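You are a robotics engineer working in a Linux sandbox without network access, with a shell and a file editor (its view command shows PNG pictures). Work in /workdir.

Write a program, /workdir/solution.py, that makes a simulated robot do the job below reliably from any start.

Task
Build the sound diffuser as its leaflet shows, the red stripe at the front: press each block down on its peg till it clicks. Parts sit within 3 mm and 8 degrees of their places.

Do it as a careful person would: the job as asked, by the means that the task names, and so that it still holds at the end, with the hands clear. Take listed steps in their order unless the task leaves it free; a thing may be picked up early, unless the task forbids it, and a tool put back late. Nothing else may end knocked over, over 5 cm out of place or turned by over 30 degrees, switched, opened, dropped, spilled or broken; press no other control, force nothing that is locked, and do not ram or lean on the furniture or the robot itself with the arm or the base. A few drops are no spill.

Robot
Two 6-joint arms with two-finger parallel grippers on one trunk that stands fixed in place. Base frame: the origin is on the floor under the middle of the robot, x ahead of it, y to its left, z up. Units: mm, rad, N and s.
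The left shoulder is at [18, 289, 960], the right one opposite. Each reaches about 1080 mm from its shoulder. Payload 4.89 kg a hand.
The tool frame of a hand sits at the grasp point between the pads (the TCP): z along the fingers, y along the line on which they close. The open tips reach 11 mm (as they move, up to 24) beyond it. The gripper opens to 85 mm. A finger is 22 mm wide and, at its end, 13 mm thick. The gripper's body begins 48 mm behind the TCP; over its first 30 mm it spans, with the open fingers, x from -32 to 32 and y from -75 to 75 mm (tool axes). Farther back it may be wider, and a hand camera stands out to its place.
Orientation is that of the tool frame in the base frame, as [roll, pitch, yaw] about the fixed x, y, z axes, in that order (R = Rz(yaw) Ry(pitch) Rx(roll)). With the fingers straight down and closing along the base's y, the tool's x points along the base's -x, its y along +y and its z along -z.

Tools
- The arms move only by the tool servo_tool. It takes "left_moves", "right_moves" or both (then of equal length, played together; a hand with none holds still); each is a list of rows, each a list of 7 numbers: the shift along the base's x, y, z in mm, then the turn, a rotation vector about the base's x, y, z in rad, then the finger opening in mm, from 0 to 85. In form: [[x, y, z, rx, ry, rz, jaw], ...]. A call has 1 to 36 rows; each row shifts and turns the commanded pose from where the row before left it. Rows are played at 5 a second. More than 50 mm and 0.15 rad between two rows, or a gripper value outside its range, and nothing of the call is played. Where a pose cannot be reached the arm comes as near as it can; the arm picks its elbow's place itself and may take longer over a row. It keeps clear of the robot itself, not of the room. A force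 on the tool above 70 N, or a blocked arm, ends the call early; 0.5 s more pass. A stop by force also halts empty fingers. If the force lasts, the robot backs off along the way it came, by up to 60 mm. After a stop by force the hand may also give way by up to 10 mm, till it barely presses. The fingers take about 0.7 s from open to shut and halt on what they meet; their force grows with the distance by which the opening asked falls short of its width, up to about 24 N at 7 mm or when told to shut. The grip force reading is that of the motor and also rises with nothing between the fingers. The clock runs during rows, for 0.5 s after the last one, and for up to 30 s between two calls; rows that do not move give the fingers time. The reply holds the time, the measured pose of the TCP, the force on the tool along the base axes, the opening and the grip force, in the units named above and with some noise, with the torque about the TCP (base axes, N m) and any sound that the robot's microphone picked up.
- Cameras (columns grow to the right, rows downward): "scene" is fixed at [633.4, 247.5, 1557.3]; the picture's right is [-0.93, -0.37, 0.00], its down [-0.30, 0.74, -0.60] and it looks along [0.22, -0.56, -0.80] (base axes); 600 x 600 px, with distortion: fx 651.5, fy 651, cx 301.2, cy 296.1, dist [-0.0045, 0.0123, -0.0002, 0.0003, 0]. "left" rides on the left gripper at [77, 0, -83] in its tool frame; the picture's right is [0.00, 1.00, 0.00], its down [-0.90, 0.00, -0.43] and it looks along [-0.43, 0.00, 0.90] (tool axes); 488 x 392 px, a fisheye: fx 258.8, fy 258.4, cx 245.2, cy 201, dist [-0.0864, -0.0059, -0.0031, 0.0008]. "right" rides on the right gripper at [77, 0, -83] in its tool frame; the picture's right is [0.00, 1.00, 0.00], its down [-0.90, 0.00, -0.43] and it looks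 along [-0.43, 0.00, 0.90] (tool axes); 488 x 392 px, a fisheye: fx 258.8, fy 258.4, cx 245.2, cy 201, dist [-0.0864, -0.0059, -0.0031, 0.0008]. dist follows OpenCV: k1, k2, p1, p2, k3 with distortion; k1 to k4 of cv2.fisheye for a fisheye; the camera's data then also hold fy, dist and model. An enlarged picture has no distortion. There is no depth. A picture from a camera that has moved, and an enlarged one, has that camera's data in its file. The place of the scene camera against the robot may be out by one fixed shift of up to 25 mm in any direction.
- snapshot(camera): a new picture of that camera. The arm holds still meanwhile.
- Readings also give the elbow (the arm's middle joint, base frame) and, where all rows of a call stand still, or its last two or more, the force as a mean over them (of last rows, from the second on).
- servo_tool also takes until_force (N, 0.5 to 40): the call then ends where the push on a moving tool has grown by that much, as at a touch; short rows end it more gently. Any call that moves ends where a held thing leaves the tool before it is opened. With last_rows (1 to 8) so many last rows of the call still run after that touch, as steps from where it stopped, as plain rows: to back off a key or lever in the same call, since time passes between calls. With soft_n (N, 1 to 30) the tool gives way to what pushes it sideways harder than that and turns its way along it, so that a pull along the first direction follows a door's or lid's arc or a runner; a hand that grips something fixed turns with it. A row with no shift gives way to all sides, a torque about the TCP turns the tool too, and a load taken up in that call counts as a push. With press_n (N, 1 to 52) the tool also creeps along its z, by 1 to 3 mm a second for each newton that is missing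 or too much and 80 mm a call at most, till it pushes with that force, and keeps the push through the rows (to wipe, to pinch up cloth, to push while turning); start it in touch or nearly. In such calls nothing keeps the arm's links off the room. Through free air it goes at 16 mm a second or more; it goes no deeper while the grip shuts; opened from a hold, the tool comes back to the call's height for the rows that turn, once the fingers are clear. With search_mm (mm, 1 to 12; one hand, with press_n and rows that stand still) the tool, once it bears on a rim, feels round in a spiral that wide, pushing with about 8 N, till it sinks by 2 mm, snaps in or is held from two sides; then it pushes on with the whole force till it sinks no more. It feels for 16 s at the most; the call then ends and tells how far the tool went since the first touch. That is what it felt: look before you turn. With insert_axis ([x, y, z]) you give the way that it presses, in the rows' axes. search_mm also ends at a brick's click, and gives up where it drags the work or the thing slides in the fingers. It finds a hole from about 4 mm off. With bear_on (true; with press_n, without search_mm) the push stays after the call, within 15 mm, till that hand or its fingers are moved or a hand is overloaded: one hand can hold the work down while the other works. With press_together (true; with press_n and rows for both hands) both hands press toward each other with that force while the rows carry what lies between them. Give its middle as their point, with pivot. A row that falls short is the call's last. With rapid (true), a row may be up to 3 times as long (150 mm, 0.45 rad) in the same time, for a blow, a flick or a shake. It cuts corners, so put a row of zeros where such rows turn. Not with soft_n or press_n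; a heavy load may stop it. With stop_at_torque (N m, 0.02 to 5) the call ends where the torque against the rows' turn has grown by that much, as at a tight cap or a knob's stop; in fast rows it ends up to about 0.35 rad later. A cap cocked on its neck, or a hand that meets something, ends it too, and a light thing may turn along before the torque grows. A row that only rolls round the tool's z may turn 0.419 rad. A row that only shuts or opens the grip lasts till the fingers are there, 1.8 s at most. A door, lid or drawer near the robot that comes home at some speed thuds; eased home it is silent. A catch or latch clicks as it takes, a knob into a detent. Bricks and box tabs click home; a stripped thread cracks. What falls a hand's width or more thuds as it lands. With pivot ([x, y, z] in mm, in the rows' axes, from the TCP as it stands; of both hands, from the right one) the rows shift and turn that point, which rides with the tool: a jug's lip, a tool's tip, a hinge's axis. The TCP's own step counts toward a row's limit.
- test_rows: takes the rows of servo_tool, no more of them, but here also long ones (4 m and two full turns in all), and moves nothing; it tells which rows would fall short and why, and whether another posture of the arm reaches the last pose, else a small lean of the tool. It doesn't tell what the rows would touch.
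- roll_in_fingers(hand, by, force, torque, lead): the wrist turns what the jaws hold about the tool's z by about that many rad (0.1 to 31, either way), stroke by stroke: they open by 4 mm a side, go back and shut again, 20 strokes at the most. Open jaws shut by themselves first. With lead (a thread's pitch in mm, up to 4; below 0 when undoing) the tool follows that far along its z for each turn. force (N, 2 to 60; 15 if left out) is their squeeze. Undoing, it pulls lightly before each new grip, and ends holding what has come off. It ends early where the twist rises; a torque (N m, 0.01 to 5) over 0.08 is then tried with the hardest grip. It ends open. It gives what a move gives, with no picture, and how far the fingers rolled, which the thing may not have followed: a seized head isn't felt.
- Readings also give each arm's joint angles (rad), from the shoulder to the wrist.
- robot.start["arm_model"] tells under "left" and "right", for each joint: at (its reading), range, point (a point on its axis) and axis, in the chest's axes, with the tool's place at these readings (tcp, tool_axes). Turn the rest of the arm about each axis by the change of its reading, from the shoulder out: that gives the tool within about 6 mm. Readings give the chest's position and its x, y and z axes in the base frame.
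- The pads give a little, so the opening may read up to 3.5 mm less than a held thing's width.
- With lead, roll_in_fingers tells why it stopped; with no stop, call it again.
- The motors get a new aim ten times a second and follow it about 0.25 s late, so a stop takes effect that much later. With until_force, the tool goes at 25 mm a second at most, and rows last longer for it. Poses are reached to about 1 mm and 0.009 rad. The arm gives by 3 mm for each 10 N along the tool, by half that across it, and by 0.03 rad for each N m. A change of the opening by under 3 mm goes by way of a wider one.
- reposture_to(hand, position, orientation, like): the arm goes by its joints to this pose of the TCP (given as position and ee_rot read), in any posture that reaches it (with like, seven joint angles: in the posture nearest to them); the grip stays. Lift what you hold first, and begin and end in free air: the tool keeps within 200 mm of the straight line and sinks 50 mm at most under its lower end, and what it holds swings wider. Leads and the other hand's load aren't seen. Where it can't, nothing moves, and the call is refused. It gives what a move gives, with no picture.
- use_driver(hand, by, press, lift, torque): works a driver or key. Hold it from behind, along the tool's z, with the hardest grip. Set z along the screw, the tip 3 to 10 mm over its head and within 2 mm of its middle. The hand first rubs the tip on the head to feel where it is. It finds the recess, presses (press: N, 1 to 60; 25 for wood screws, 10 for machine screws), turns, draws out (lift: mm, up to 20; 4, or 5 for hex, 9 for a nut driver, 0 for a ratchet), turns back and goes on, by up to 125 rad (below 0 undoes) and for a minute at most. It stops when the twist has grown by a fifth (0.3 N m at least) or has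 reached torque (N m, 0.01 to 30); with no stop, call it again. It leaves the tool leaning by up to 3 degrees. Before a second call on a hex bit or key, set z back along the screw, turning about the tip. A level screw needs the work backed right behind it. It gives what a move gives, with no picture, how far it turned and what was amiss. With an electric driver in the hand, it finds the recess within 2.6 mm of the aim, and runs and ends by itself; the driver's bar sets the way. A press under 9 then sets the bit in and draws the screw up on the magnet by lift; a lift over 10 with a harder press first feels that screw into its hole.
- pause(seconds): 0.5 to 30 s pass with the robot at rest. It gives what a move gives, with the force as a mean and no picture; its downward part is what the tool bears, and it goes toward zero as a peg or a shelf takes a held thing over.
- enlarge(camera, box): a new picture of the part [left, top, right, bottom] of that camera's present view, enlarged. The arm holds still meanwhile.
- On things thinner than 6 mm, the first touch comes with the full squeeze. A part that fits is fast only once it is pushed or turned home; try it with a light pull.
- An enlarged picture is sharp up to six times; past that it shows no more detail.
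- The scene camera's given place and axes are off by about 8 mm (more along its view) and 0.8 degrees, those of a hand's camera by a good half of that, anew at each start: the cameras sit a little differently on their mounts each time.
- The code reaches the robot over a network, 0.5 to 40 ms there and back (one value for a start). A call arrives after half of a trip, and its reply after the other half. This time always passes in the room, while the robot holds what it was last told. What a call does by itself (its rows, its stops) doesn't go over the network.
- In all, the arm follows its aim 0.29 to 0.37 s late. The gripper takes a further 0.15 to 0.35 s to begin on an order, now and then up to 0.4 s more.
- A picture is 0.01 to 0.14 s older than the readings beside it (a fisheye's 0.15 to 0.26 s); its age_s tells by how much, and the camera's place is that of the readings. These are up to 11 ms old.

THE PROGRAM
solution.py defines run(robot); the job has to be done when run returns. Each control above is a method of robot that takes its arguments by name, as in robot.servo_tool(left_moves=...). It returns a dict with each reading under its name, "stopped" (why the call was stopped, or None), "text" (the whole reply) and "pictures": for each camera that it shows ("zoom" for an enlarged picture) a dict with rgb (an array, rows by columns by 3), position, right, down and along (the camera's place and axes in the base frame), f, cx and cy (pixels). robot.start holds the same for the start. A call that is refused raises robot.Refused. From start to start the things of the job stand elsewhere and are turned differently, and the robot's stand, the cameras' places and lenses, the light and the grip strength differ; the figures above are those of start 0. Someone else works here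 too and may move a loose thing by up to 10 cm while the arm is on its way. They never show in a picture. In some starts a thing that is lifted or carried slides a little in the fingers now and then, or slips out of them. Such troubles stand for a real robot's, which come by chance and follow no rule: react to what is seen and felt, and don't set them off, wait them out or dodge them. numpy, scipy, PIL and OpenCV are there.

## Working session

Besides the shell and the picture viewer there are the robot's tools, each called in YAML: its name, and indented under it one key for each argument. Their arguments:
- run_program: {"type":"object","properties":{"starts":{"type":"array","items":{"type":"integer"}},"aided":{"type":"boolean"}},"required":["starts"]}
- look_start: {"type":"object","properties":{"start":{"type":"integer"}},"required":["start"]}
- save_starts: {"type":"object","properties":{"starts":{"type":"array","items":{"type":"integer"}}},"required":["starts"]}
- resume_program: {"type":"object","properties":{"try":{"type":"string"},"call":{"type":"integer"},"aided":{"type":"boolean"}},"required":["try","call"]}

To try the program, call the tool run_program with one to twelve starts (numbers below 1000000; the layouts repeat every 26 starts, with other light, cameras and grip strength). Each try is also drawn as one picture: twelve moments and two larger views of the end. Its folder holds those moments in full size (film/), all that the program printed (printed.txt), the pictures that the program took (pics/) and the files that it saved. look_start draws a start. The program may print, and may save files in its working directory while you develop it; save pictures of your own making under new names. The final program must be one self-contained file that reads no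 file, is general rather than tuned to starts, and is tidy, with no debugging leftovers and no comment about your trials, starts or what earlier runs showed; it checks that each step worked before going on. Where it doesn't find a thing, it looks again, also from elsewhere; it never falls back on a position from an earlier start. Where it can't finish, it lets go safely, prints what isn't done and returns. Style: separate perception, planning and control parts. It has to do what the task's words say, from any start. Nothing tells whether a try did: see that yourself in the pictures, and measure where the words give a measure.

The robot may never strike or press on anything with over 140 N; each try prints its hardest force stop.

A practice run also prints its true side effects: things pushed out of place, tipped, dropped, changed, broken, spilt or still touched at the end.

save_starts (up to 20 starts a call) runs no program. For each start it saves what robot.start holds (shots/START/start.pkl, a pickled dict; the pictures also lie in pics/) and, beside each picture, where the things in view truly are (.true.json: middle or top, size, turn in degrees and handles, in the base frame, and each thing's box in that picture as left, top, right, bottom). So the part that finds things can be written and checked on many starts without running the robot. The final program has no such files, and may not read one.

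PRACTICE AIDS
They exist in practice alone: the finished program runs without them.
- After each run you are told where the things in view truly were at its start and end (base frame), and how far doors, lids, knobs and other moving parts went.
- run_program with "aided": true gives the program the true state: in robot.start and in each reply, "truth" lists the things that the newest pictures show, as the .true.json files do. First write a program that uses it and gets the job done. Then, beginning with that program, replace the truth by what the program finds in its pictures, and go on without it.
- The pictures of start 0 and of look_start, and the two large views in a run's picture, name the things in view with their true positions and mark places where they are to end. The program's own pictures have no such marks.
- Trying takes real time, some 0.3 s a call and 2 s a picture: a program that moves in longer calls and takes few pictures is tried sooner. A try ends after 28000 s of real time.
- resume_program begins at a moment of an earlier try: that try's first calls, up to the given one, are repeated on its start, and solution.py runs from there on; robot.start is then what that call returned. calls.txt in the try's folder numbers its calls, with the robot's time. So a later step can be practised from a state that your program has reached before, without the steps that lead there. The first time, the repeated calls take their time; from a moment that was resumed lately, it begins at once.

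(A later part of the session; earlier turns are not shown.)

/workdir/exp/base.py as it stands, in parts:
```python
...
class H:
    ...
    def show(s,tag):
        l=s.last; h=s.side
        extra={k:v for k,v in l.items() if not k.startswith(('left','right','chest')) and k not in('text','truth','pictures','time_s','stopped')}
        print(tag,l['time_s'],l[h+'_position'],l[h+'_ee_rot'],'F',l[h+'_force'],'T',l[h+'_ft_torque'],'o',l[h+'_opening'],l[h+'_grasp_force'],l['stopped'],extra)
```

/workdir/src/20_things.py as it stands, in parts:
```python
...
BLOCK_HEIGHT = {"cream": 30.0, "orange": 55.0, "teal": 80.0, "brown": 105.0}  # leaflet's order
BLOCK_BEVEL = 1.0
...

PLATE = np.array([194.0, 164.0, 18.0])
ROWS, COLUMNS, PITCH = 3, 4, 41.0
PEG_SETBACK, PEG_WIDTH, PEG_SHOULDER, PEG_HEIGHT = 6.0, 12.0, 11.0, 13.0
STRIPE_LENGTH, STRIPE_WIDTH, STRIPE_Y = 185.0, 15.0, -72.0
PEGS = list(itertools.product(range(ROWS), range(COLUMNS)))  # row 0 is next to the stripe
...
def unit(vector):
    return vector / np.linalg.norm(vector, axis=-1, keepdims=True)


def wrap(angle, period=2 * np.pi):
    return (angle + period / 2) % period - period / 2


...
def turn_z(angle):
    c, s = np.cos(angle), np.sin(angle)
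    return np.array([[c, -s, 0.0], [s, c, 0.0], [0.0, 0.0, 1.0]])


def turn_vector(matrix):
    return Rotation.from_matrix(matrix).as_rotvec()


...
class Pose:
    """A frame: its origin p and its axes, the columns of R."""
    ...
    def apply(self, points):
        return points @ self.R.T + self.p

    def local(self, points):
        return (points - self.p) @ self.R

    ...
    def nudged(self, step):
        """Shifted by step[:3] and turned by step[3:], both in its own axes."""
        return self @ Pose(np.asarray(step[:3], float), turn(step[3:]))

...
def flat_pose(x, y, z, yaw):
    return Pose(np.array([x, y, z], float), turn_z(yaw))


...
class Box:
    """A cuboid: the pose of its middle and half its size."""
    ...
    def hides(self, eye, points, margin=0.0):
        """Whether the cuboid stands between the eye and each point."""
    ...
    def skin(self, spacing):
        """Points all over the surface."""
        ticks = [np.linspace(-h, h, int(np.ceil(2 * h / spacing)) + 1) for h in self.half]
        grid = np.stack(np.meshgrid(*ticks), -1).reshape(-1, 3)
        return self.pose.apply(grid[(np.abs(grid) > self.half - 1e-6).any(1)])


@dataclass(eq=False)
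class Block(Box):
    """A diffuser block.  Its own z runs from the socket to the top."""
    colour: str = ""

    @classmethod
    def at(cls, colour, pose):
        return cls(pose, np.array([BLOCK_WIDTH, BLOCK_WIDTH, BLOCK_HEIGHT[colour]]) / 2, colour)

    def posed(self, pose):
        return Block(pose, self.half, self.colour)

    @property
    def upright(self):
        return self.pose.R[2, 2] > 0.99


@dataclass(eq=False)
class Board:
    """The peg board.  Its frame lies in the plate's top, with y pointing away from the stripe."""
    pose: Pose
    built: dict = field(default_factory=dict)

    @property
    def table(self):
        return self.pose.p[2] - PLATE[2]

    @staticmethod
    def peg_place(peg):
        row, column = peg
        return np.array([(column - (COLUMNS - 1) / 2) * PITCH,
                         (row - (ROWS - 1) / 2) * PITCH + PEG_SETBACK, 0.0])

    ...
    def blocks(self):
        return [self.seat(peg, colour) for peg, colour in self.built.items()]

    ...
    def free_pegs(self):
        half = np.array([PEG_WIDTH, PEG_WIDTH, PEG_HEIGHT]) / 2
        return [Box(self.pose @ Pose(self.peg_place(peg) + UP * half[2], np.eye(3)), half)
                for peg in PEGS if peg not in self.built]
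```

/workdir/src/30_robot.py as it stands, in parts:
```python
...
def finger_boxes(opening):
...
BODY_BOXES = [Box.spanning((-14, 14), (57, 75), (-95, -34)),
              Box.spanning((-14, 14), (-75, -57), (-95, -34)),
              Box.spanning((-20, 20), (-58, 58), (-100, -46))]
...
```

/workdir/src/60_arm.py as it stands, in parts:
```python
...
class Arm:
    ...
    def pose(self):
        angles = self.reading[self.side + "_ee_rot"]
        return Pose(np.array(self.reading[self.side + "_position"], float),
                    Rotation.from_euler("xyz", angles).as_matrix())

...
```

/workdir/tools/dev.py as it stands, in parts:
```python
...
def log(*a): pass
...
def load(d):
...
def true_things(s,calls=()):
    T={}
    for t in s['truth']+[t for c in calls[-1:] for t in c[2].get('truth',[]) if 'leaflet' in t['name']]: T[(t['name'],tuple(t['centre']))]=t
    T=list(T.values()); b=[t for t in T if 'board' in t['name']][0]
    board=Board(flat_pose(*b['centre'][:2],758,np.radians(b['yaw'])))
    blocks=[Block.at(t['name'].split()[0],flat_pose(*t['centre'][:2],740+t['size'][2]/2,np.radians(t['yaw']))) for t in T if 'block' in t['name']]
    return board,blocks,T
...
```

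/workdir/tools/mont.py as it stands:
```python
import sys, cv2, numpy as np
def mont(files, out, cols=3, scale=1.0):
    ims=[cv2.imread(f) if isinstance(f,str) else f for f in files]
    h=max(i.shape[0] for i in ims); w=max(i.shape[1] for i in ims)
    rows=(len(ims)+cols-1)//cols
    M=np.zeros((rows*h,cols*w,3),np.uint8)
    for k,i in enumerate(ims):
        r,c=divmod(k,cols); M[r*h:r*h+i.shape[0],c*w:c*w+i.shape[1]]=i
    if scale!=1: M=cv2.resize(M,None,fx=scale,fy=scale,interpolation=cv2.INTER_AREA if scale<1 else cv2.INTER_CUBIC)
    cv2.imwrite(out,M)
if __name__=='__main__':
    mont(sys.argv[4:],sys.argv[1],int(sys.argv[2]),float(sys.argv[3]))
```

View /workdir/runs/012_start2/film.png

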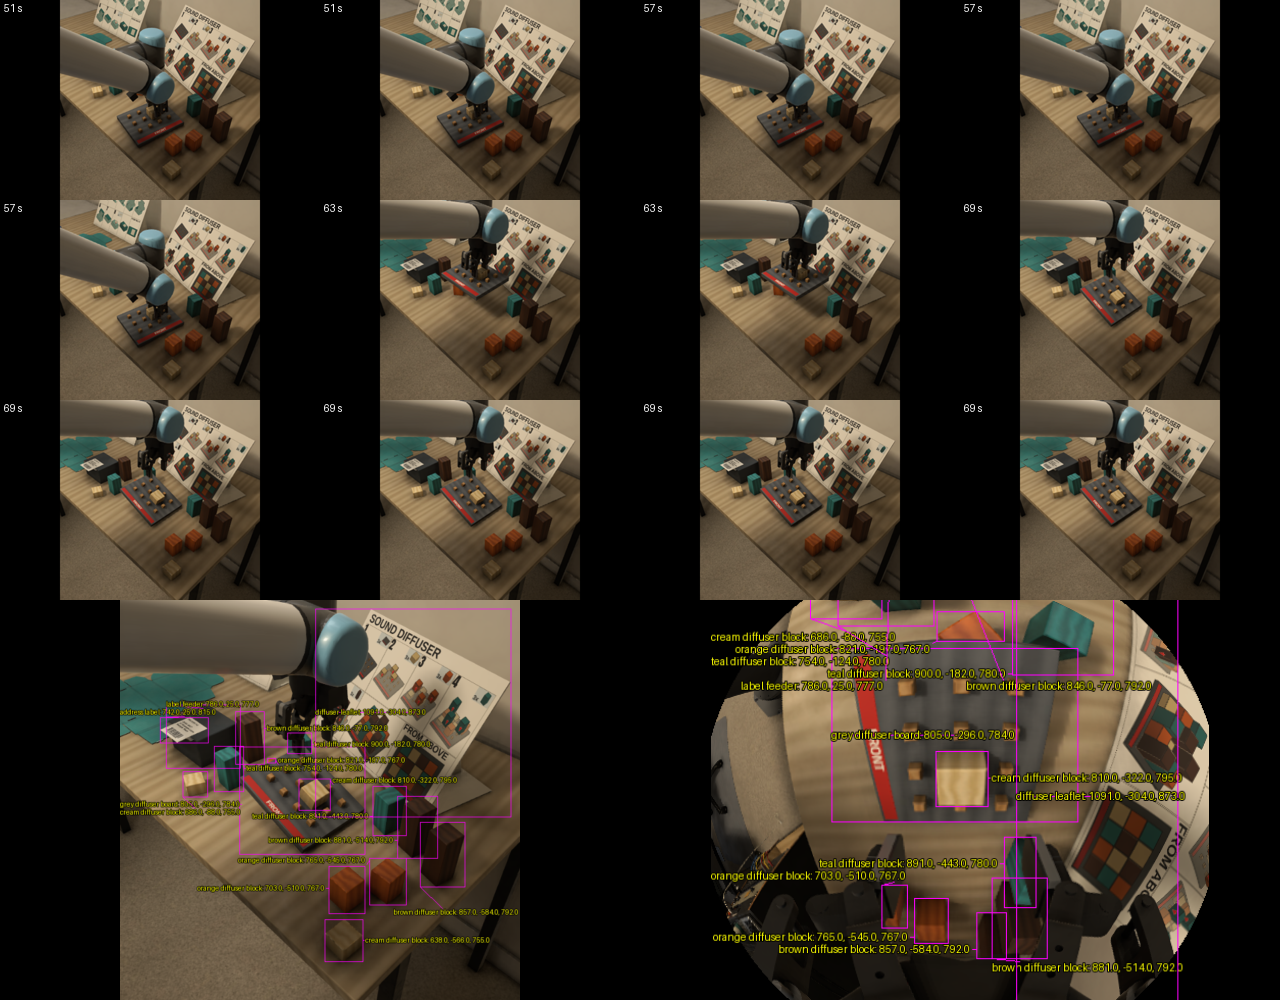

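View /workdir/start0/pics/000_scene.png

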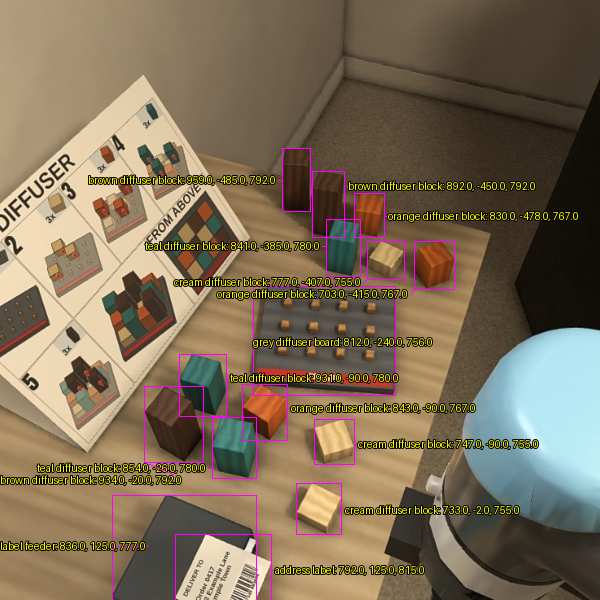

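```bash
cd /workdir && cat > src/40_view.py <<'E'
# ======================================================================================
# Perception
# ======================================================================================

# Each surface's log(red/green), log(blue/green) and log(green), against those of the table.
PAINTS = {"table": (0.0, 0.0, 0.0), "shadow": (0.0, 0.03, -0.6), "cream": (0.0, -0.04, 0.4),
          "orange": (0.47, -0.36, -0.4), "teal": (-0.62, 0.23, -0.3), "brown": (0.17, 0.06, -1.0),
          "grey": (-0.13, 0.24, -0.6), "red": (0.95, 0.12, -0.9), "white": (-0.1, 0.17, 0.55)}
PAINT_SPREAD = np.array([0.1, 0.1, 0.5])


class Lens:
    """Maps points in a camera's frame to pixels, for a fisheye or an undistorted picture."""
    WIDEST = 1.05

    def __init__(self, picture):
        self.focal = np.array([picture["f"], picture.get("fy", picture["f"])])
        self.centre = np.array([picture["cx"], picture["cy"]])
        self.size = np.array(picture["rgb"].shape[1::-1])
        self.fisheye = picture["dist"] if picture.get("model") == "fisheye" else None

    def project(self, points):
        side, depth = points[..., :2], points[..., 2:]
        if self.fisheye is None:
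            return side / np.maximum(depth, 1.0) * self.focal + self.centre
        radius = np.hypot(side[..., :1], side[..., 1:]) + 1e-9
        angle = np.minimum(np.arctan2(radius, depth), 1.5)
        bent = angle * np.polyval([*self.fisheye[::-1], 1.0], angle ** 2)
        return side * (bent / radius) * self.focal + self.centre

    def rays(self, pixels):
        side = (pixels - self.centre) / self.focal
        if self.fisheye is not None:
            bent = np.linalg.norm(side, axis=-1, keepdims=True) + 1e-9
            angles = np.linspace(0, 1.4, 500)
            angle = np.interp(bent, angles * np.polyval([*self.fisheye[::-1], 1.0], angles ** 2), angles)
            side = side * np.tan(angle) / bent
        return unit(np.concatenate([side, np.ones_like(side[..., :1])], -1))

    def field(self):
        """A mask of the pixels that show the room."""
        pixels = np.indices(self.size[::-1])[::-1].transpose(1, 2, 0)
        inside = ((pixels > 2) & (pixels < self.size - 3)).all(-1)
        return (inside & (self.rays(pixels)[..., 2] > np.cos(self.WIDEST))).astype(np.uint8)


@dataclass
class Camera:
    """What is known of the hand camera: its pose on the tool and how the table looks in it."""
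    mount: Pose
    table_paint: np.ndarray = field(default_factory=lambda: np.zeros(3))


def lookup(image, pixels):
    """Bilinear samples of an image at any array of pixel places."""
    flat = pixels.reshape(-1, 2).astype(np.float32)
    padded = np.pad(flat, ((0, 512 - len(flat) % 512), (0, 0))).reshape(-1, 512, 2)
    found = cv2.remap(image, padded, None, cv2.INTER_LINEAR, borderMode=cv2.BORDER_REPLICATE)
    return found.reshape(-1, *image.shape[2:])[:len(flat)].reshape(pixels.shape[:-1] + image.shape[2:])


def likeness(paints, *names):
    """How likely it is that measured paints are one of the named ones."""
    known = np.array(list(PAINTS.values()))
    gaps = (((paints[..., None, :] - known) / PAINT_SPREAD) ** 2).sum(-1)
    odds = np.exp(gaps.min(-1, keepdims=True) - gaps)
    return odds[..., [name in names for name in PAINTS]].sum(-1) / odds.sum(-1)


class View:
    """A picture of the hand camera, with the tool's pose and opening at that moment."""

    def __init__(self, picture, camera, tool, opening):
        self.lens, self.camera, self.tool = Lens(picture), camera, tool
        self.rgb = cv2.GaussianBlur(picture["rgb"].astype(np.float32), (0, 0), 0.7)
        red, green, blue = np.log(self.rgb + 8).transpose(2, 0, 1)
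        self.paint = np.dstack([red - green, blue - green, green])
        self.clear = self.lens.field()
        for box in finger_boxes(opening) + BODY_BOXES:
            skin = Box(box.pose, box.half + 2.5).skin(15)
            pixels = np.clip(self.lens.project(camera.mount.local(skin)), -5000, 5000)
            cv2.fillConvexPoly(self.clear, cv2.convexHull(pixels.astype(np.int32)), 0)

    @property
    def eye(self):
        return self.tool @ self.camera.mount

    def project(self, points):
        return self.lens.project(self.eye.local(points))

    def sees(self, points, screens=()):
        """Which points are in the picture and hidden neither by the hand nor by the screens."""
        seen, eye = lookup(self.clear, self.project(points)) > 0, self.eye.p
        for box in screens:
            seen[seen] = ~box.hides(eye, points[seen], -0.8)
        return seen

    def paints(self, points):
        return lookup(self.paint, self.project(points)) - self.camera.table_paint

    def cast(self, pixels, heights):
        """Where the pixels' rays pass the given heights."""
        rays = self.lens.rays(pixels) @ self.eye.R.T
        return self.eye.p + rays * ((heights - self.eye.p[2]) / rays[:, 2])[:, None]


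E
cat > src/42_fit.py <<'E'
class Trace:
    """The edges of a thing that one view should show, and what the picture holds across them."""

    def __init__(self, view, thing, screens):
        points, directions = thing.outline(view.eye.p)
        seen = view.sees(points, [*thing.solids(), *screens])
        self.view, self.points = view, points[seen]
        self.pixels = view.project(self.points)
        along = view.project(self.points + directions[seen]) - self.pixels
        self.normals = unit(along[:, ::-1] * [1, -1] + 1e-9)
        slope = np.stack([((view.project(self.points + axis) - self.pixels) * self.normals).sum(1)
                          for axis in np.eye(3)], -1)
        self.scale = np.linalg.norm(slope, axis=1)
        self.across = unit(slope)

    def motion(self, frame):
        """How far each edge point moves across the line of sight for a step of the frame."""
        lever = np.cross(self.points - frame.p, self.across)
        return np.hstack([self.across @ frame.R, lever @ frame.R])

    def contrast(self, offsets, width=0.0):
        """The change of colour across each edge point, at these offsets from it."""
        middle = self.pixels[:, None] + (self.scale[:, None] * self.normals)[:, None] * offsets[:, None]
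        half = (np.maximum(1.0, self.scale * width / 2)[:, None] * self.normals)[:, None]
        near, far = lookup(self.view.rgb, middle - half), lookup(self.view.rgb, middle + half)
        level = lookup(self.view.rgb, self.pixels).mean(-1)[:, None] + 30
        change = far - near
        change += 1.5 * (change - change.mean(-1, keepdims=True))
        return np.linalg.norm(change, axis=-1) / level

    def misses(self, window):
        """The offset of the best edge near each point, and how much it is to be trusted."""
        offsets = np.linspace(-window, window, 41)
        contrast = self.contrast(offsets)
        peaks = np.zeros_like(contrast, bool)
        peaks[:, 1:-1] = (contrast[:, 1:-1] >= contrast[:, :-2]) & (contrast[:, 1:-1] > contrast[:, 2:])
        merit = peaks * contrast * (1 - 0.5 * (offsets / window) ** 2)
        return offsets[merit.argmax(1)], np.clip(merit.max(1) / CLEAR_EDGE, 0, 1) ** 2


CLEAR_EDGE = 0.15


def grid_of(*ranges):
    """All combinations of steps, from a (reach, spacing) pair or 0 for each of six freedoms."""
    ticks = [np.linspace(-r[0], r[0], 2 * round(r[0] / r[1]) + 1) if r else [0.0] for r in ranges]
    return np.stack(np.meshgrid(*ticks), -1).reshape(-1, 6)


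def search(thing, views, screens, steps, grain):
    """The step that lays the thing's edges best on those in the views, and its mean contrast."""
    total, count = np.zeros(len(steps)), 0
    for view in views:
        trace = Trace(view, thing, screens)
        if len(trace.points):
            index = np.rint(trace.motion(thing.pose) @ steps.T * (2 / grain)).astype(int)
            reach = np.abs(index).max()
            contrast = trace.contrast(np.arange(-reach, reach + 1) * grain / 2, grain)
            total += np.take_along_axis(contrast / (contrast + 2 * CLEAR_EDGE), index + reach, 1).sum(0)
            count += len(index)
    return thing.posed(thing.pose.nudged(steps[total.argmax()])), total.max() / max(count, 1)


def refine(thing, views, screens, spread, mount_spread=np.zeros(6), windows=(2.5, 1.8, 1.5, 1.5)):
    """Fits the thing's pose, and the camera's mount if that is left free, to the edges.

    The spreads say how far each of the six freedoms is expected to be off.
    """
    spread, camera = np.concatenate([spread, mount_spread]), views[0].camera
    moved = np.zeros(12)
    for window in windows:
        rows, misses, trusts, noises = [], [], [], []
        for view in views:
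            trace = Trace(view, thing, screens)
            miss, trust = trace.misses(window)
            rows.append(np.hstack([trace.motion(thing.pose), -trace.motion(view.eye)]) * spread)
            misses.append(miss)
            trusts.append(trust)
            noises.append(np.hypot(0.35 / trace.scale, 0.1 * window))
        rows, misses, trusts, noises = map(np.concatenate, (rows, misses, trusts, noises))
        step = np.zeros(12)
        for _ in range(6):
            weights = trusts / (noises ** 2 + (misses - rows @ step) ** 2) / 6
            weighted = rows.T * weights
            step = np.linalg.solve(weighted @ rows + np.eye(12), weighted @ misses - moved)
        moved += step
        thing = thing.posed(thing.pose.nudged(step[:6] * spread[:6]))
        camera.mount = camera.mount.nudged(step[6:] * spread[6:])
    return thing


@dataclass
class Match:
    """How well views bear out a thing: the shares of its edges and paint found, and of it in sight."""
    edges: float
    paint: float
    sight: int

    @classmethod
    def of(cls, thing, views, screens):
        hits, likes = [np.zeros(0)], [np.zeros(0)]
        for view in views:
            trace = Trace(view, thing, screens)
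            miss, trust = trace.misses(2.5)
            hits.append(np.sqrt(trust) * (np.abs(miss) < 0.5 + 0.7 / trace.scale))
            for names, points in thing.patches():
                seen = points[view.sees(points, [*thing.solids(), *screens])]
                likes.append(likeness(view.paints(seen), *names))
        hits, likes = np.concatenate(hits), np.concatenate(likes)
        return cls(hits.sum() / max(len(hits), 1), likes.sum() / max(len(likes), 1), len(hits))


E
python3 - <<'E'
import re
s=open('/workdir/src/20_things.py').read()
s=s.replace('''        return self.pose.apply(grid[(np.abs(grid) > self.half - 1e-6).any(1)])
''','''        return self.pose.apply(grid[(np.abs(grid) > self.half - 1e-6).any(1)])

    def posed(self, pose):
        return replace(self, pose=pose)

    def solids(self):
        return [self]

    def outline(self, eye, spacing=5.0, bevel=0.0):
        """Points and directions along the edges that show from the eye."""
        eye, axes = self.pose.local(eye), np.eye(3)
        points, directions = [np.zeros((0, 3))], [np.zeros((0, 3))]
        for axis, first, second in itertools.product(range(3), (-1, 1), (-1, 1)):
            a, b = first * axes[axis - 1], second * axes[axis - 2]
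            corner = (a + b) * self.half
            over_a, over_b = (eye - corner) @ a, (eye - corner) @ b
            if max(over_a, over_b) <= 0:
                continue
            if min(over_a, over_b) > 0:
                corner -= bevel * (a + b) / 2
            else:
                corner -= bevel * (a if (over_a > over_b) == (over_a + over_b > 0) else b)
            length = self.half[axis] - 2.5
            ticks = np.linspace(-length, length, int(2 * length / spacing) + 1)
            points.append(corner + ticks[:, None] * axes[axis])
            directions.append(np.tile(axes[axis], (len(ticks), 1)))
        return self.pose.apply(np.vstack(points)), np.vstack(directions) @ self.pose.R.T

    def faces(self, ticks=(-0.65, 0.0, 0.65)):
        """Points on the faces, away from the edges."""
        face = np.array(list(itertools.product(ticks, ticks, (-1.0, 1.0))))
        return self.pose.apply(np.vstack([np.roll(face, axis, 1) for axis in range(3)]) * self.half)
''')
s=s.replace('''    def posed(self, pose):
        return Block(pose, self.half, self.colour)

''','''    def outline(self, eye):
        return super().outline(eye, 4.0, BLOCK_BEVEL)

    def patches(self):
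        """Points on the surface, with the paints that they may show."""
        names = ("cream", "table", "shadow") if self.colour == "cream" else (self.colour,)
        return [(names, self.faces())]

''')
s=s.replace('''                for peg in PEGS if peg not in self.built]
''','''                for peg in PEGS if peg not in self.built]

    def stripe(self):
        return Box(self.pose @ flat_pose(0, STRIPE_Y, 0, 0), np.array([STRIPE_LENGTH, STRIPE_WIDTH, 0]) / 2)

    def posed(self, pose):
        return replace(self, pose=pose)

    def solids(self):
        return [self.plate(), *self.blocks()]

    def outline(self, eye):
        parts = [self.plate().outline(eye, 6.0, PLATE_BEVEL), self.stripe().outline(eye, 6.0)]
        parts += [block.outline(eye) for block in self.blocks()]
        parts += [peg.outline(eye, 6.0, PEG_BEVEL) for peg in self.free_pegs()]
        return map(np.vstack, zip(*parts))

    def patches(self):
        stripe = [(x, STRIPE_Y, 0) for x in np.linspace(-85, 85, 40) if abs(x) > 35]
        plate = [self.peg_place(peg) + (side * 17, 17, 0) for peg in PEGS for side in (-1, 1)]
        patches = [(("red",), self.pose.apply(np.array(stripe))), (("grey",), self.pose.apply(np.array(plate)))]
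        return patches + [patch for block in self.blocks() for patch in block.patches()]
''')
s=s.replace('''PEG_SETBACK, PEG_WIDTH, PEG_SHOULDER, PEG_HEIGHT = 6.0, 12.0, 11.0, 13.0''','''PEG_SETBACK, PEG_WIDTH, PEG_HEIGHT, PEG_BEVEL = 6.0, 12.0, 13.0, 2.0''').replace("PLATE = np.array([194.0, 164.0, 18.0])","PLATE, PLATE_BEVEL = np.array([194.0, 164.0, 18.0]), 0.0")
open('/workdir/src/20_things.py','w').write(s)
E
cat > /tmp/a.py <<'E'
exec(open('tools/dev.py').read())
s,calls,cam,V=load('runs/013_start7')
cv2.imwrite('view/a.png',np.vstack([np.hstack([cv2.resize(v.rgb[...,::-1].astype('uint8'),(732,732)) for v in V[k:k+2]]) for k in (6,8)]))
E
python3 /tmp/a.py
```

```text
(no output)
```

View /workdir/view/a.png

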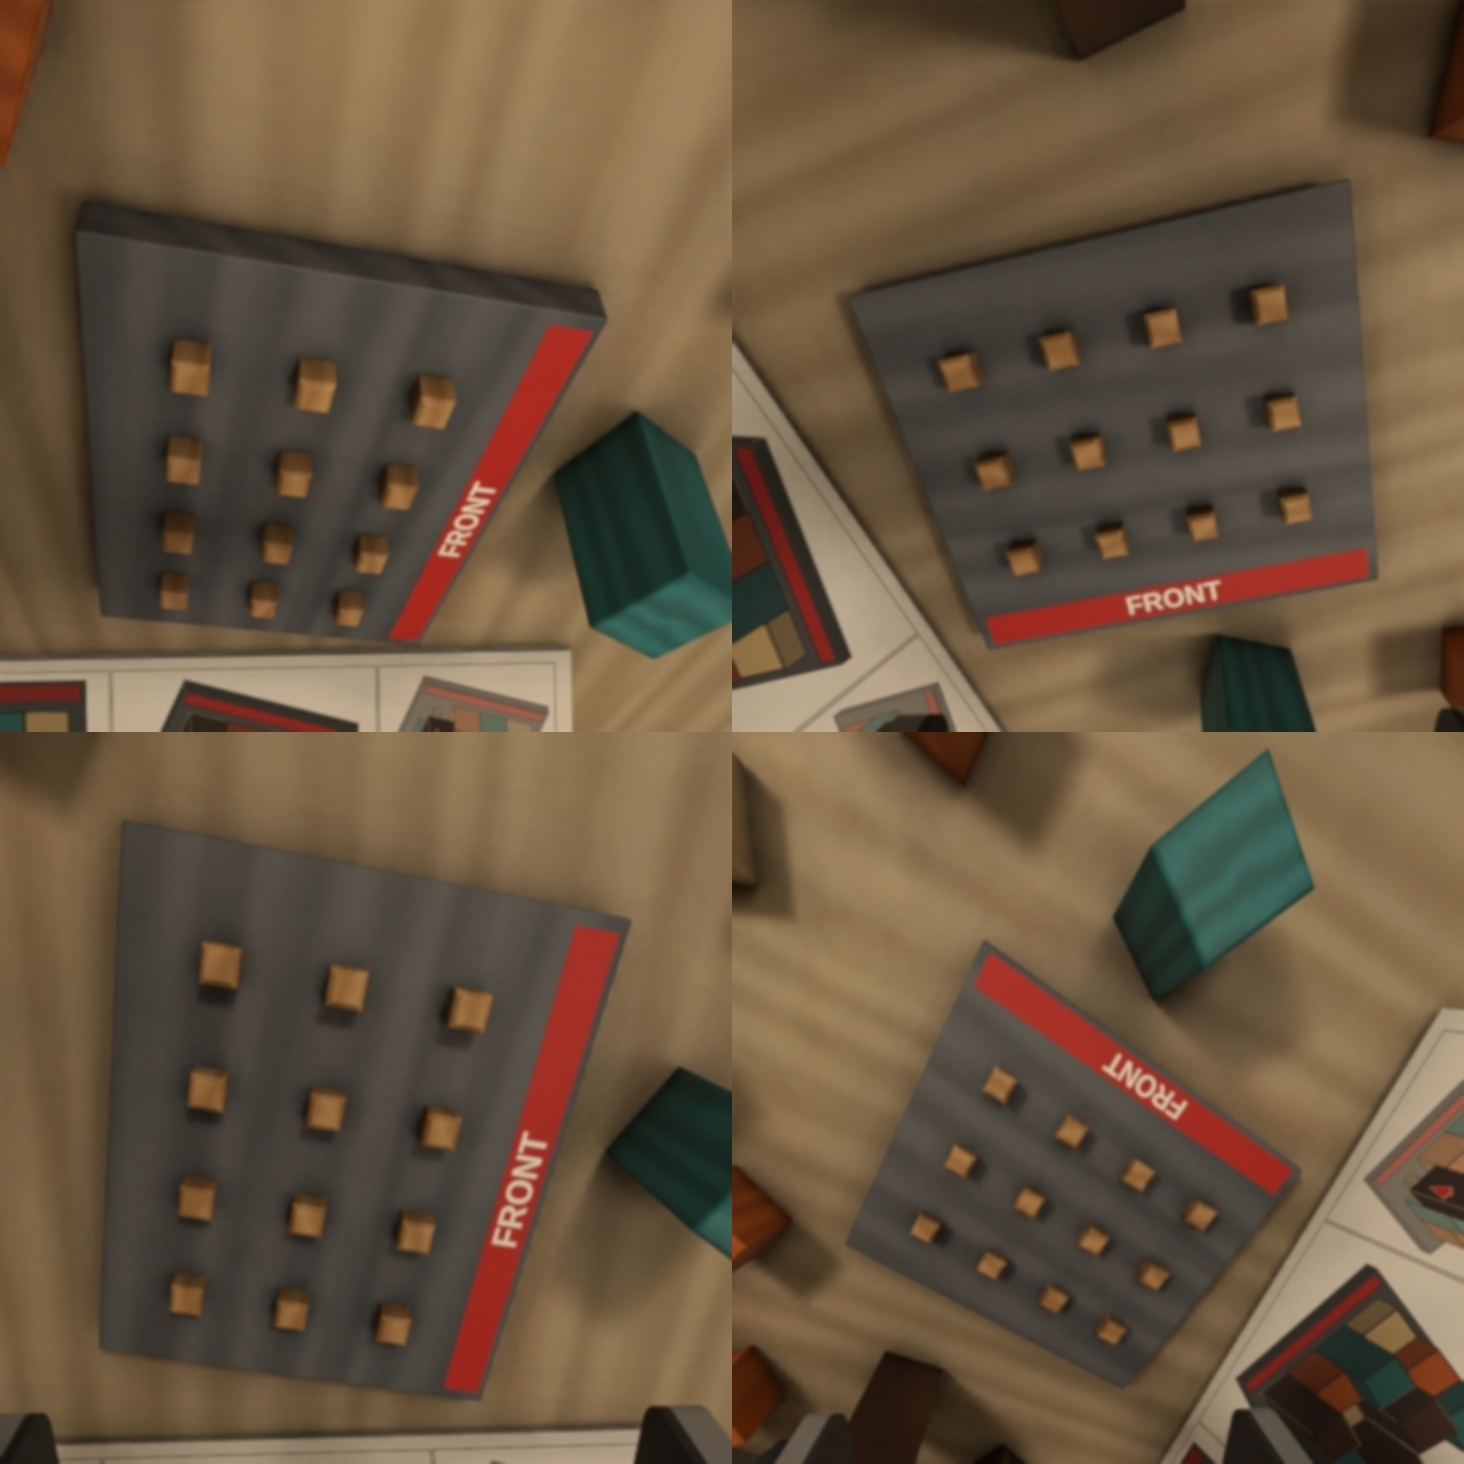

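```bash
cd /workdir && cat > src/44_find.py <<'E'
CELL = 3.0
WORK_AREA = np.stack(np.meshgrid(np.arange(480, 1140, CELL), np.arange(-750, 300, CELL), indexing="ij"), -1)
ON_TABLE = np.array([4.0, 4.0, 0.0, 0.0, 0.0, 0.08])


def at_height(places, height):
    return np.concatenate([places, np.full_like(places[..., :1], height)], -1)


def overhead(views, height, screens=()):
    """The paints that each view shows on a level plane, and where it shows them."""
    points = at_height(WORK_AREA, height)
    return (np.array([view.paints(points) for view in views]),
            np.array([view.sees(points, screens) for view in views]))


def paint_map(views, height, names):
    """For each cell of a level plane, the share of the views that show one of the paints there."""
    paints, seen = overhead(views, height)
    return (likeness(paints, *names) * seen).sum(0, np.float32) / np.maximum(seen.sum(0), 1)


def peaks(image, floor, apart):
    """The places of a map's local maxima, highest first."""
    image, found = image.copy(), []
    while image.max() > floor and len(found) < 12:
        found.append(WORK_AREA[np.unravel_index(image.argmax(), image.shape)])
        image[np.linalg.norm(WORK_AREA - found[-1], axis=-1) < apart] = floor
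    return found


def window_mean(image, width):
    cells = 2 * round(width / CELL / 2) + 1
    return cv2.blur(image.astype(np.float32), (cells, cells))


def find_table(views):
    """The table's height, as the level on which the views agree best, and its paint."""
    def shown(height):
        points = at_height(WORK_AREA[50:170:2, 60:280:2], height)
        return (np.array([lookup(view.paint, view.project(points)) for view in views]),
                np.array([view.sees(points) for view in views]))

    def discord(height):
        paints, seen = shown(height)
        return np.mean(np.concatenate([np.abs(paints[a] - paints[b]).sum(-1)[seen[a] & seen[b]].clip(0, 0.5)
                                       for a, b in itertools.combinations(range(len(views)), 2)]))

    height = min(np.arange(640.0, 850.0, 5.0), key=discord)
    paints, seen = shown(height)
    return height, np.median(paints[seen], 0)


def track(thing, views, screens, reach=8.0, reach_angle=0.1):
    """Fits a thing that stands within reach of where it was, and tells how well it matches."""
    grain = max(reach / 7, 1.0)
    steps = grid_of((reach, grain), (reach, grain), 0, 0, 0, (reach_angle, reach_angle / 5))
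    thing = refine(search(thing, views, screens, steps, grain)[0], views, screens, ON_TABLE)
    return thing, Match.of(thing, views, screens)


def stripe_guesses(views, height):
    """Poses of the board that put its stripe on a red band."""
    red = paint_map(views, height, ("red",)).astype(np.float32)
    offsets = np.indices((71, 71)).transpose(1, 2, 0) * CELL - 35 * CELL
    yaws = np.arange(0, np.pi, 0.04)
    fits = []
    for yaw in yaws:
        along, across = np.abs(offsets @ turn_z(yaw)[:2, :2]).transpose(2, 0, 1)
        band = (along < STRIPE_LENGTH / 2) & (across < STRIPE_WIDTH / 2)
        fits.append(cv2.filter2D(red, -1, (band / band.sum()).astype(np.float32)))
    best = np.max(fits, 0)
    for place in peaks(best, 0.1, 25)[:4]:
        yaw = yaws[np.argmax(fits, 0)[(WORK_AREA == place).all(-1)][0]]
        for side in (0, np.pi):
            yield flat_pose(*place, height, yaw + side) @ flat_pose(0, -STRIPE_Y, 0, 0)


def find_board(views, table, built, screens=()):
    """The board anywhere in the views, or None."""
    tries = [track(Board(pose, built), views, screens, 14.0, 0.08)
             for pose in stripe_guesses(views, table + PLATE[2])]
    board, match = max(tries, key=lambda t: t[1].paint + t[1].edges, default=(None, None))
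    return board if board and match.paint > 0.5 else None


def calibrate(board, views, screens):
    """Fits the camera's mount and the board's pose together to close views of the board."""
    mount_spread = np.array([4.0, 4.0, 4.0, 0.008, 0.008, 0.008])
    return refine(board, views, screens, np.array([6.0, 6.0, 6.0, 0.0, 0.0, 0.05]), mount_spread,
                  windows=(9, 7, 5, 4, 3, 2.2, 1.8, 1.5, 1.5, 1.2))


def top_guesses(views, colour, height):
    """Places where a level face of this colour may lie at this height."""
    if colour != "cream":
        return peaks(window_mean(paint_map(views, height, (colour,)), 30), 0.45, 28)
    paints, seen = overhead(views, height)
    wooden = likeness(paints, "cream", "table", "shadow") * seen
    light = (paints[..., 2] * wooden).sum(0) / (wooden.sum(0) + 0.01)
    share = wooden.sum(0) / np.maximum(seen.sum(0), 1)
    around = window_mean(light * share, 90) / (window_mean(share, 90) + 0.01)
    return peaks((window_mean(light, 27) - around) * window_mean(share, 27) ** 2, 0.1, 35)


def fit_anywhere(shapes, views, screens, reach):
    """The best fit, near one place, of any of these posed shapes."""
    grain = reach / 6
    steps = grid_of((reach, grain), (reach, grain), 0, 0, 0, (0.09, 0.09))
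    shape, _ = max((search(shape, views, screens, steps, grain) for shape in shapes), key=lambda s: s[1])
    return track(shape, views, screens, 4.0, 0.1)


def find_standing(views, table, screens):
    """Every block that stands on the table, with its match."""
    found = []
    for colour, height in BLOCK_HEIGHT.items():
        for place in top_guesses(views, colour, table + height):
            shapes = [Block.at(colour, flat_pose(*place, table + height / 2, yaw))
                      for yaw in np.arange(6) * np.pi / 12]
            found.append(fit_anywhere(shapes, views, screens, 12.0))
    return found


E
cat > exp/t1.py <<'E'
exec(open('tools/dev.py').read())
for d in sorted(glob.glob('runs/013_*')):
    s,calls,cam,V=load(d); tb,blocks,T=true_things(s,calls); t=time.time()
    h,cam.table_paint=find_table(V[:6]); t1=time.time()
    b=find_board(V[:6],h,{}); t2=time.time()
    print(d,h,cam.table_paint,b.pose.p-tb.pose.p,np.degrees(wrap(b.pose.yaw-tb.pose.yaw)).round(1),Match.of(b,V[:6],[]))
    m0=cam.mount
    b=calibrate(b,V[6:10],[]); t3=time.time()
    print('   ',b.pose.p-tb.pose.p,np.degrees(wrap(b.pose.yaw-tb.pose.yaw)).round(1),Match.of(b,V[6:10],[]),m0.local(cam.mount.p),turn_vector(m0.R.T@cam.mount.R)*1e3,np.diff([t,t1,t2,t3]))
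    pickle.dump((cam.mount.p,cam.mount.R,cam.table_paint,b.pose.p,b.pose.R),open(d+'/cal.pkl','wb'))
E
python3 exp/t1.py
```

```text
runs/013_start0 760.0 [ 0.17 -0.31  4.67] [-1.82 -3.23 20.  ] 0.5 Match(edges=np.float64(0.44069613074635516), paint=np.float64(0.5835145611138031), sight=2026)
    [-0.2  -0.52 14.27] 0.2 Match(edges=np.float64(0.704866702112523), paint=np.float64(0.9447600356569309), sight=1714) [-6.67  3.42 -8.54] [ 7.44  4.34 -8.56] [1.03 8.87 1.04]
runs/013_start10 770.0 [ 0.06 -0.23  4.41] [-11.23  -1.11  30.  ] -0.8 Match(edges=np.float64(0.44162128564935627), paint=np.float64(0.6788543451362894), sight=2232)
    [ -9.52 -10.     9.46] 1.2 Match(edges=np.float64(0.5156810719472187), paint=np.float64(0.7539595018369275), sight=1791) [-7.52 -4.51 -0.82] [  0.95  16.47 -23.84] [1.29 9.   1.06]
runs/013_start14 760.0 [ 0.17 -0.32  4.63] [ -4.4  -10.99  20.  ] -0.2 Match(edges=np.float64(0.493029353584789), paint=np.float64(0.5260917570525098), sight=1972)
    [-6.42 -8.6   7.21] -0.2 Match(edges=np.float64(0.4904065467472456), paint=np.float64(0.7967884908356294), sight=1706) [-1.62 -1.36 -6.9 ] [ 2.56  2.07 -0.12] [1.21 8.63 0.97]
runs/013_start2 740.0 [ 0.23 -0.34  4.76] [-3.18  1.85  0.  ] -0.3 Match(edges=np.float64(0.7301729147088359), paint=np.float64(0.8427173383418112), sight=1509)
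    [-0.65  0.45 -0.92] -0.6 Match(edges=np.float64(0.8120504921763134), paint=np.float64(0.9552824521444568), sight=1708) [-0.03  2.55 -2.98] [-1.83 -9.15  6.3 ] [1.17 8.07 1.01]
runs/013_start21 770.0 [ 0.18 -0.31  4.64] [-14.06  -3.75  30.  ] -0.4 Match(edges=np.float64(0.45904865363114616), paint=np.float64(0.673241716275924), sight=2189)
    [-6.98 -3.13 29.03] -0.4 Match(edges=np.float64(0.37049646063029745), paint=np.float64(0.779162955389021), sight=1714) [-1.53  3.34 -6.19] [-0.27  1.51  3.95] [1.34 9.07 1.02]
runs/013_start24 740.0 [ 0.17 -0.31  4.64] [-2.92  3.02  0.  ] -0.2 Match(edges=np.float64(0.6535687828725741), paint=np.float64(0.9165079787190251), sight=2666)
    [-0.2   0.1  -1.21] -0.4 Match(edges=np.float64(0.7866243834271615), paint=np.float64(0.9442950868733515), sight=1746) [-4.79 -0.34 -3.31] [-3.98  0.16  1.99] [1.05 9.73 1.15]
runs/013_start4 740.0 [ 0.2  -0.33  4.82] [ 2.67 -5.54  0.  ] -0.6 Match(edges=np.float64(0.871554532083891), paint=np.float64(0.9112351672993712), sight=2624)
    [ 0.59  0.1  -0.1 ] -0.7 Match(edges=np.float64(0.7779853353330174), paint=np.float64(0.9724658983117606), sight=1729) [ 3.86 -1.56 -1.88] [-0.19  2.99  1.62] [1.04 9.49 0.98]
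runs/013_start7 755.0 [ 0.19 -0.33  4.72] [-8.17 -2.39 15.  ] 0.6 Match(edges=np.float64(0.5820114336823617), paint=np.float64(0.8297237129077235), sight=2491)
    [-0.03 -0.3  14.25] -0.0 Match(edges=np.float64(0.6976215374322102), paint=np.float64(0.9733856489091779), sight=1752) [-1.89  4.9  -5.83] [-4.05  4.38 14.81] [1.28 9.53 1.04]
```

```bash
cd /workdir && python3 - <<'E'
s=open('src/44_find.py').read()
a=s.index('def find_table'); b=s.index('def track')
s=s[:a]+'''def table_paint(views):
    """The table's paint, which fills most of the middle of the survey's pictures."""
    return np.median(np.vstack([view.paint[40:200:4, 120:370:4].reshape(-1, 3) for view in views]), 0)


def find_table(views):
    """The table's height, from the level on which the views agree about the red stripe."""
    reds = [likeness(view.paint - view.camera.table_paint, "red").astype(np.float32) for view in views]

    def agreement(table):
        points = at_height(WORK_AREA, table + PLATE[2])
        red = np.array([lookup(image, view.project(points)) for view, image in zip(views, reds)])
        return (red.sum(0) ** 2).sum() / (red ** 2).sum().clip(1)

    rough = max(np.arange(640.0, 850.0, 12.0), key=agreement)
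    return max(rough + np.arange(-8.0, 9.0, 2.0), key=agreement)


'''+s[b:]
s=s.replace('''    tries = [track(Board(pose, built), views, screens, 14.0, 0.08)
             for pose in stripe_guesses(views, table + PLATE[2])]
''','''    guesses = [Board(pose, built) for pose in stripe_guesses(views, table + PLATE[2])]
    guesses.sort(key=lambda guess: -paint_share(guess, views, screens))
    tries = [track(guess, views, screens, 14.0, 0.08) for guess in guesses[:2]]
''')
open('src/44_find.py','w').write(s)
s=open('src/42_fit.py').read()
a=s.index('@dataclass\nclass Match')
s=s[:a]+'''def paint_share(thing, views, screens):
    """The share of the thing's visible surface that shows its paint."""
    screens, likes = [*thing.solids(), *screens], [np.zeros(0)]
    for names, points in thing.patches():
        likes += [likeness(view.paints(points[view.sees(points, screens)]), *names) for view in views]
    likes = np.concatenate(likes)
    return likes.sum() / max(len(likes), 1)


@dataclass
class Match:
    """How well views bear out a thing: the shares of edges and paint found, and the edge points in sight."""
    edges: float
    paint: float
    sight: int

    @classmethod
    def of(cls, thing, views, screens):
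        hits = []
        for view in views:
            trace = Trace(view, thing, screens)
            miss, trust = trace.misses(2.5)
            hits += list(np.sqrt(trust) * (np.abs(miss) < 0.5 + 0.7 / trace.scale))
        return cls(sum(hits) / max(len(hits), 1), paint_share(thing, views, screens), len(hits))


'''
open('src/42_fit.py','w').write(s)
s=open('tools/dev.py').read()
s+='''
Match.__repr__=lambda m:'M(%.2f %.2f %d)'%(m.edges,m.paint,m.sight)
def calibrated(d):
    s,calls,cam,V=load(d); p,R,cam.table_paint,bp,bR=pickle.load(open(d+'/cal.pkl','rb')); cam.mount=Pose(p,R)
    return s,calls,cam,V,Board(Pose(bp,bR))
'''
open('tools/dev.py','w').write(s)
E
sed -i 's/h,cam.table_paint=find_table(V\[:6\])/cam.table_paint=table_paint(V[:6]); h=find_table(V[:6])/' exp/t1.py; python3 exp/t1.py
```

```text
runs/013_start0 746.0 [ 0.17 -0.29  4.73] [-0.3   4.61  6.  ] -0.2 M(0.73 0.86 2085)
    [-0.2  -0.52 -0.67] -0.0 M(0.79 0.96 1714) [-6.19 -2.45  5.16] [ 9.55  1.7  -4.56] [5.65 4.28 0.82]
runs/013_start10 754.0 [ 0.06 -0.23  4.54] [-8.8  -4.68 14.  ] -0.4 M(0.72 0.95 2256)
    [-7.89 -7.92  6.09] 0.0 M(0.49 0.82 1787) [-4.15 -3.23  3.4 ] [ 4.11  5.31 -6.95] [5.67 3.79 1.07]
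runs/013_start14 744.0 [ 0.17 -0.32  4.74] [-3.58 -8.09  4.  ] -0.3 M(0.80 0.86 2004)
    [-0.16 -0.35 -0.74] -0.4 M(0.80 0.97 1710) [6.38 0.73 3.3 ] [-1.95 -0.96  2.33] [6.08 3.94 1.06]
runs/013_start2 736.0 [ 0.23 -0.33  4.82] [-2.74  2.27 -4.  ] -0.2 M(0.89 0.88 1517)
    [-0.64  0.44 -0.93] -0.6 M(0.81 0.97 1708) [-0.1   2.58 -2.97] [-1.75 -8.85  5.9 ] [5.96 3.85 1.1 ]
runs/013_start21 750.0 [ 0.18 -0.31  4.71] [-3.37 -1.14 10.  ] -0.4 M(0.69 0.92 2276)
    [-0.02  0.3  -0.58] -0.3 M(0.80 0.94 1746) [ 0.96 -1.88  5.97] [ 3.53 -2.13  2.41] [6.12 3.97 1.  ]
runs/013_start24 734.0 [ 0.17 -0.3   4.7 ] [ 0.2   4.09 -6.  ] -0.2 M(0.84 0.94 2671)
    [-0.2   0.1  -1.22] -0.4 M(0.79 0.96 1746) [-4.78 -0.34 -3.32] [-3.95  0.09  2.26] [6.07 3.86 1.05]
runs/013_start4 740.0 [ 0.19 -0.32  4.82] [ 2.67 -5.54  0.  ] -0.6 M(0.87 0.90 2624)
    [ 0.59  0.1  -0.1 ] -0.7 M(0.78 0.97 1729) [ 3.86 -1.56 -1.88] [-0.19  2.99  1.62] [5.32 4.04 0.94]
runs/013_start7 748.0 [ 0.18 -0.32  4.79] [-7.16 -2.71  8.  ] 0.4 M(0.72 0.86 2526)
    [ 0.03 -0.09 -0.78] 0.3 M(0.80 0.99 1752) [-1.34 -1.46  7.5 ] [-4.35  3.75  8.63] [5.19 3.59 0.82]
```

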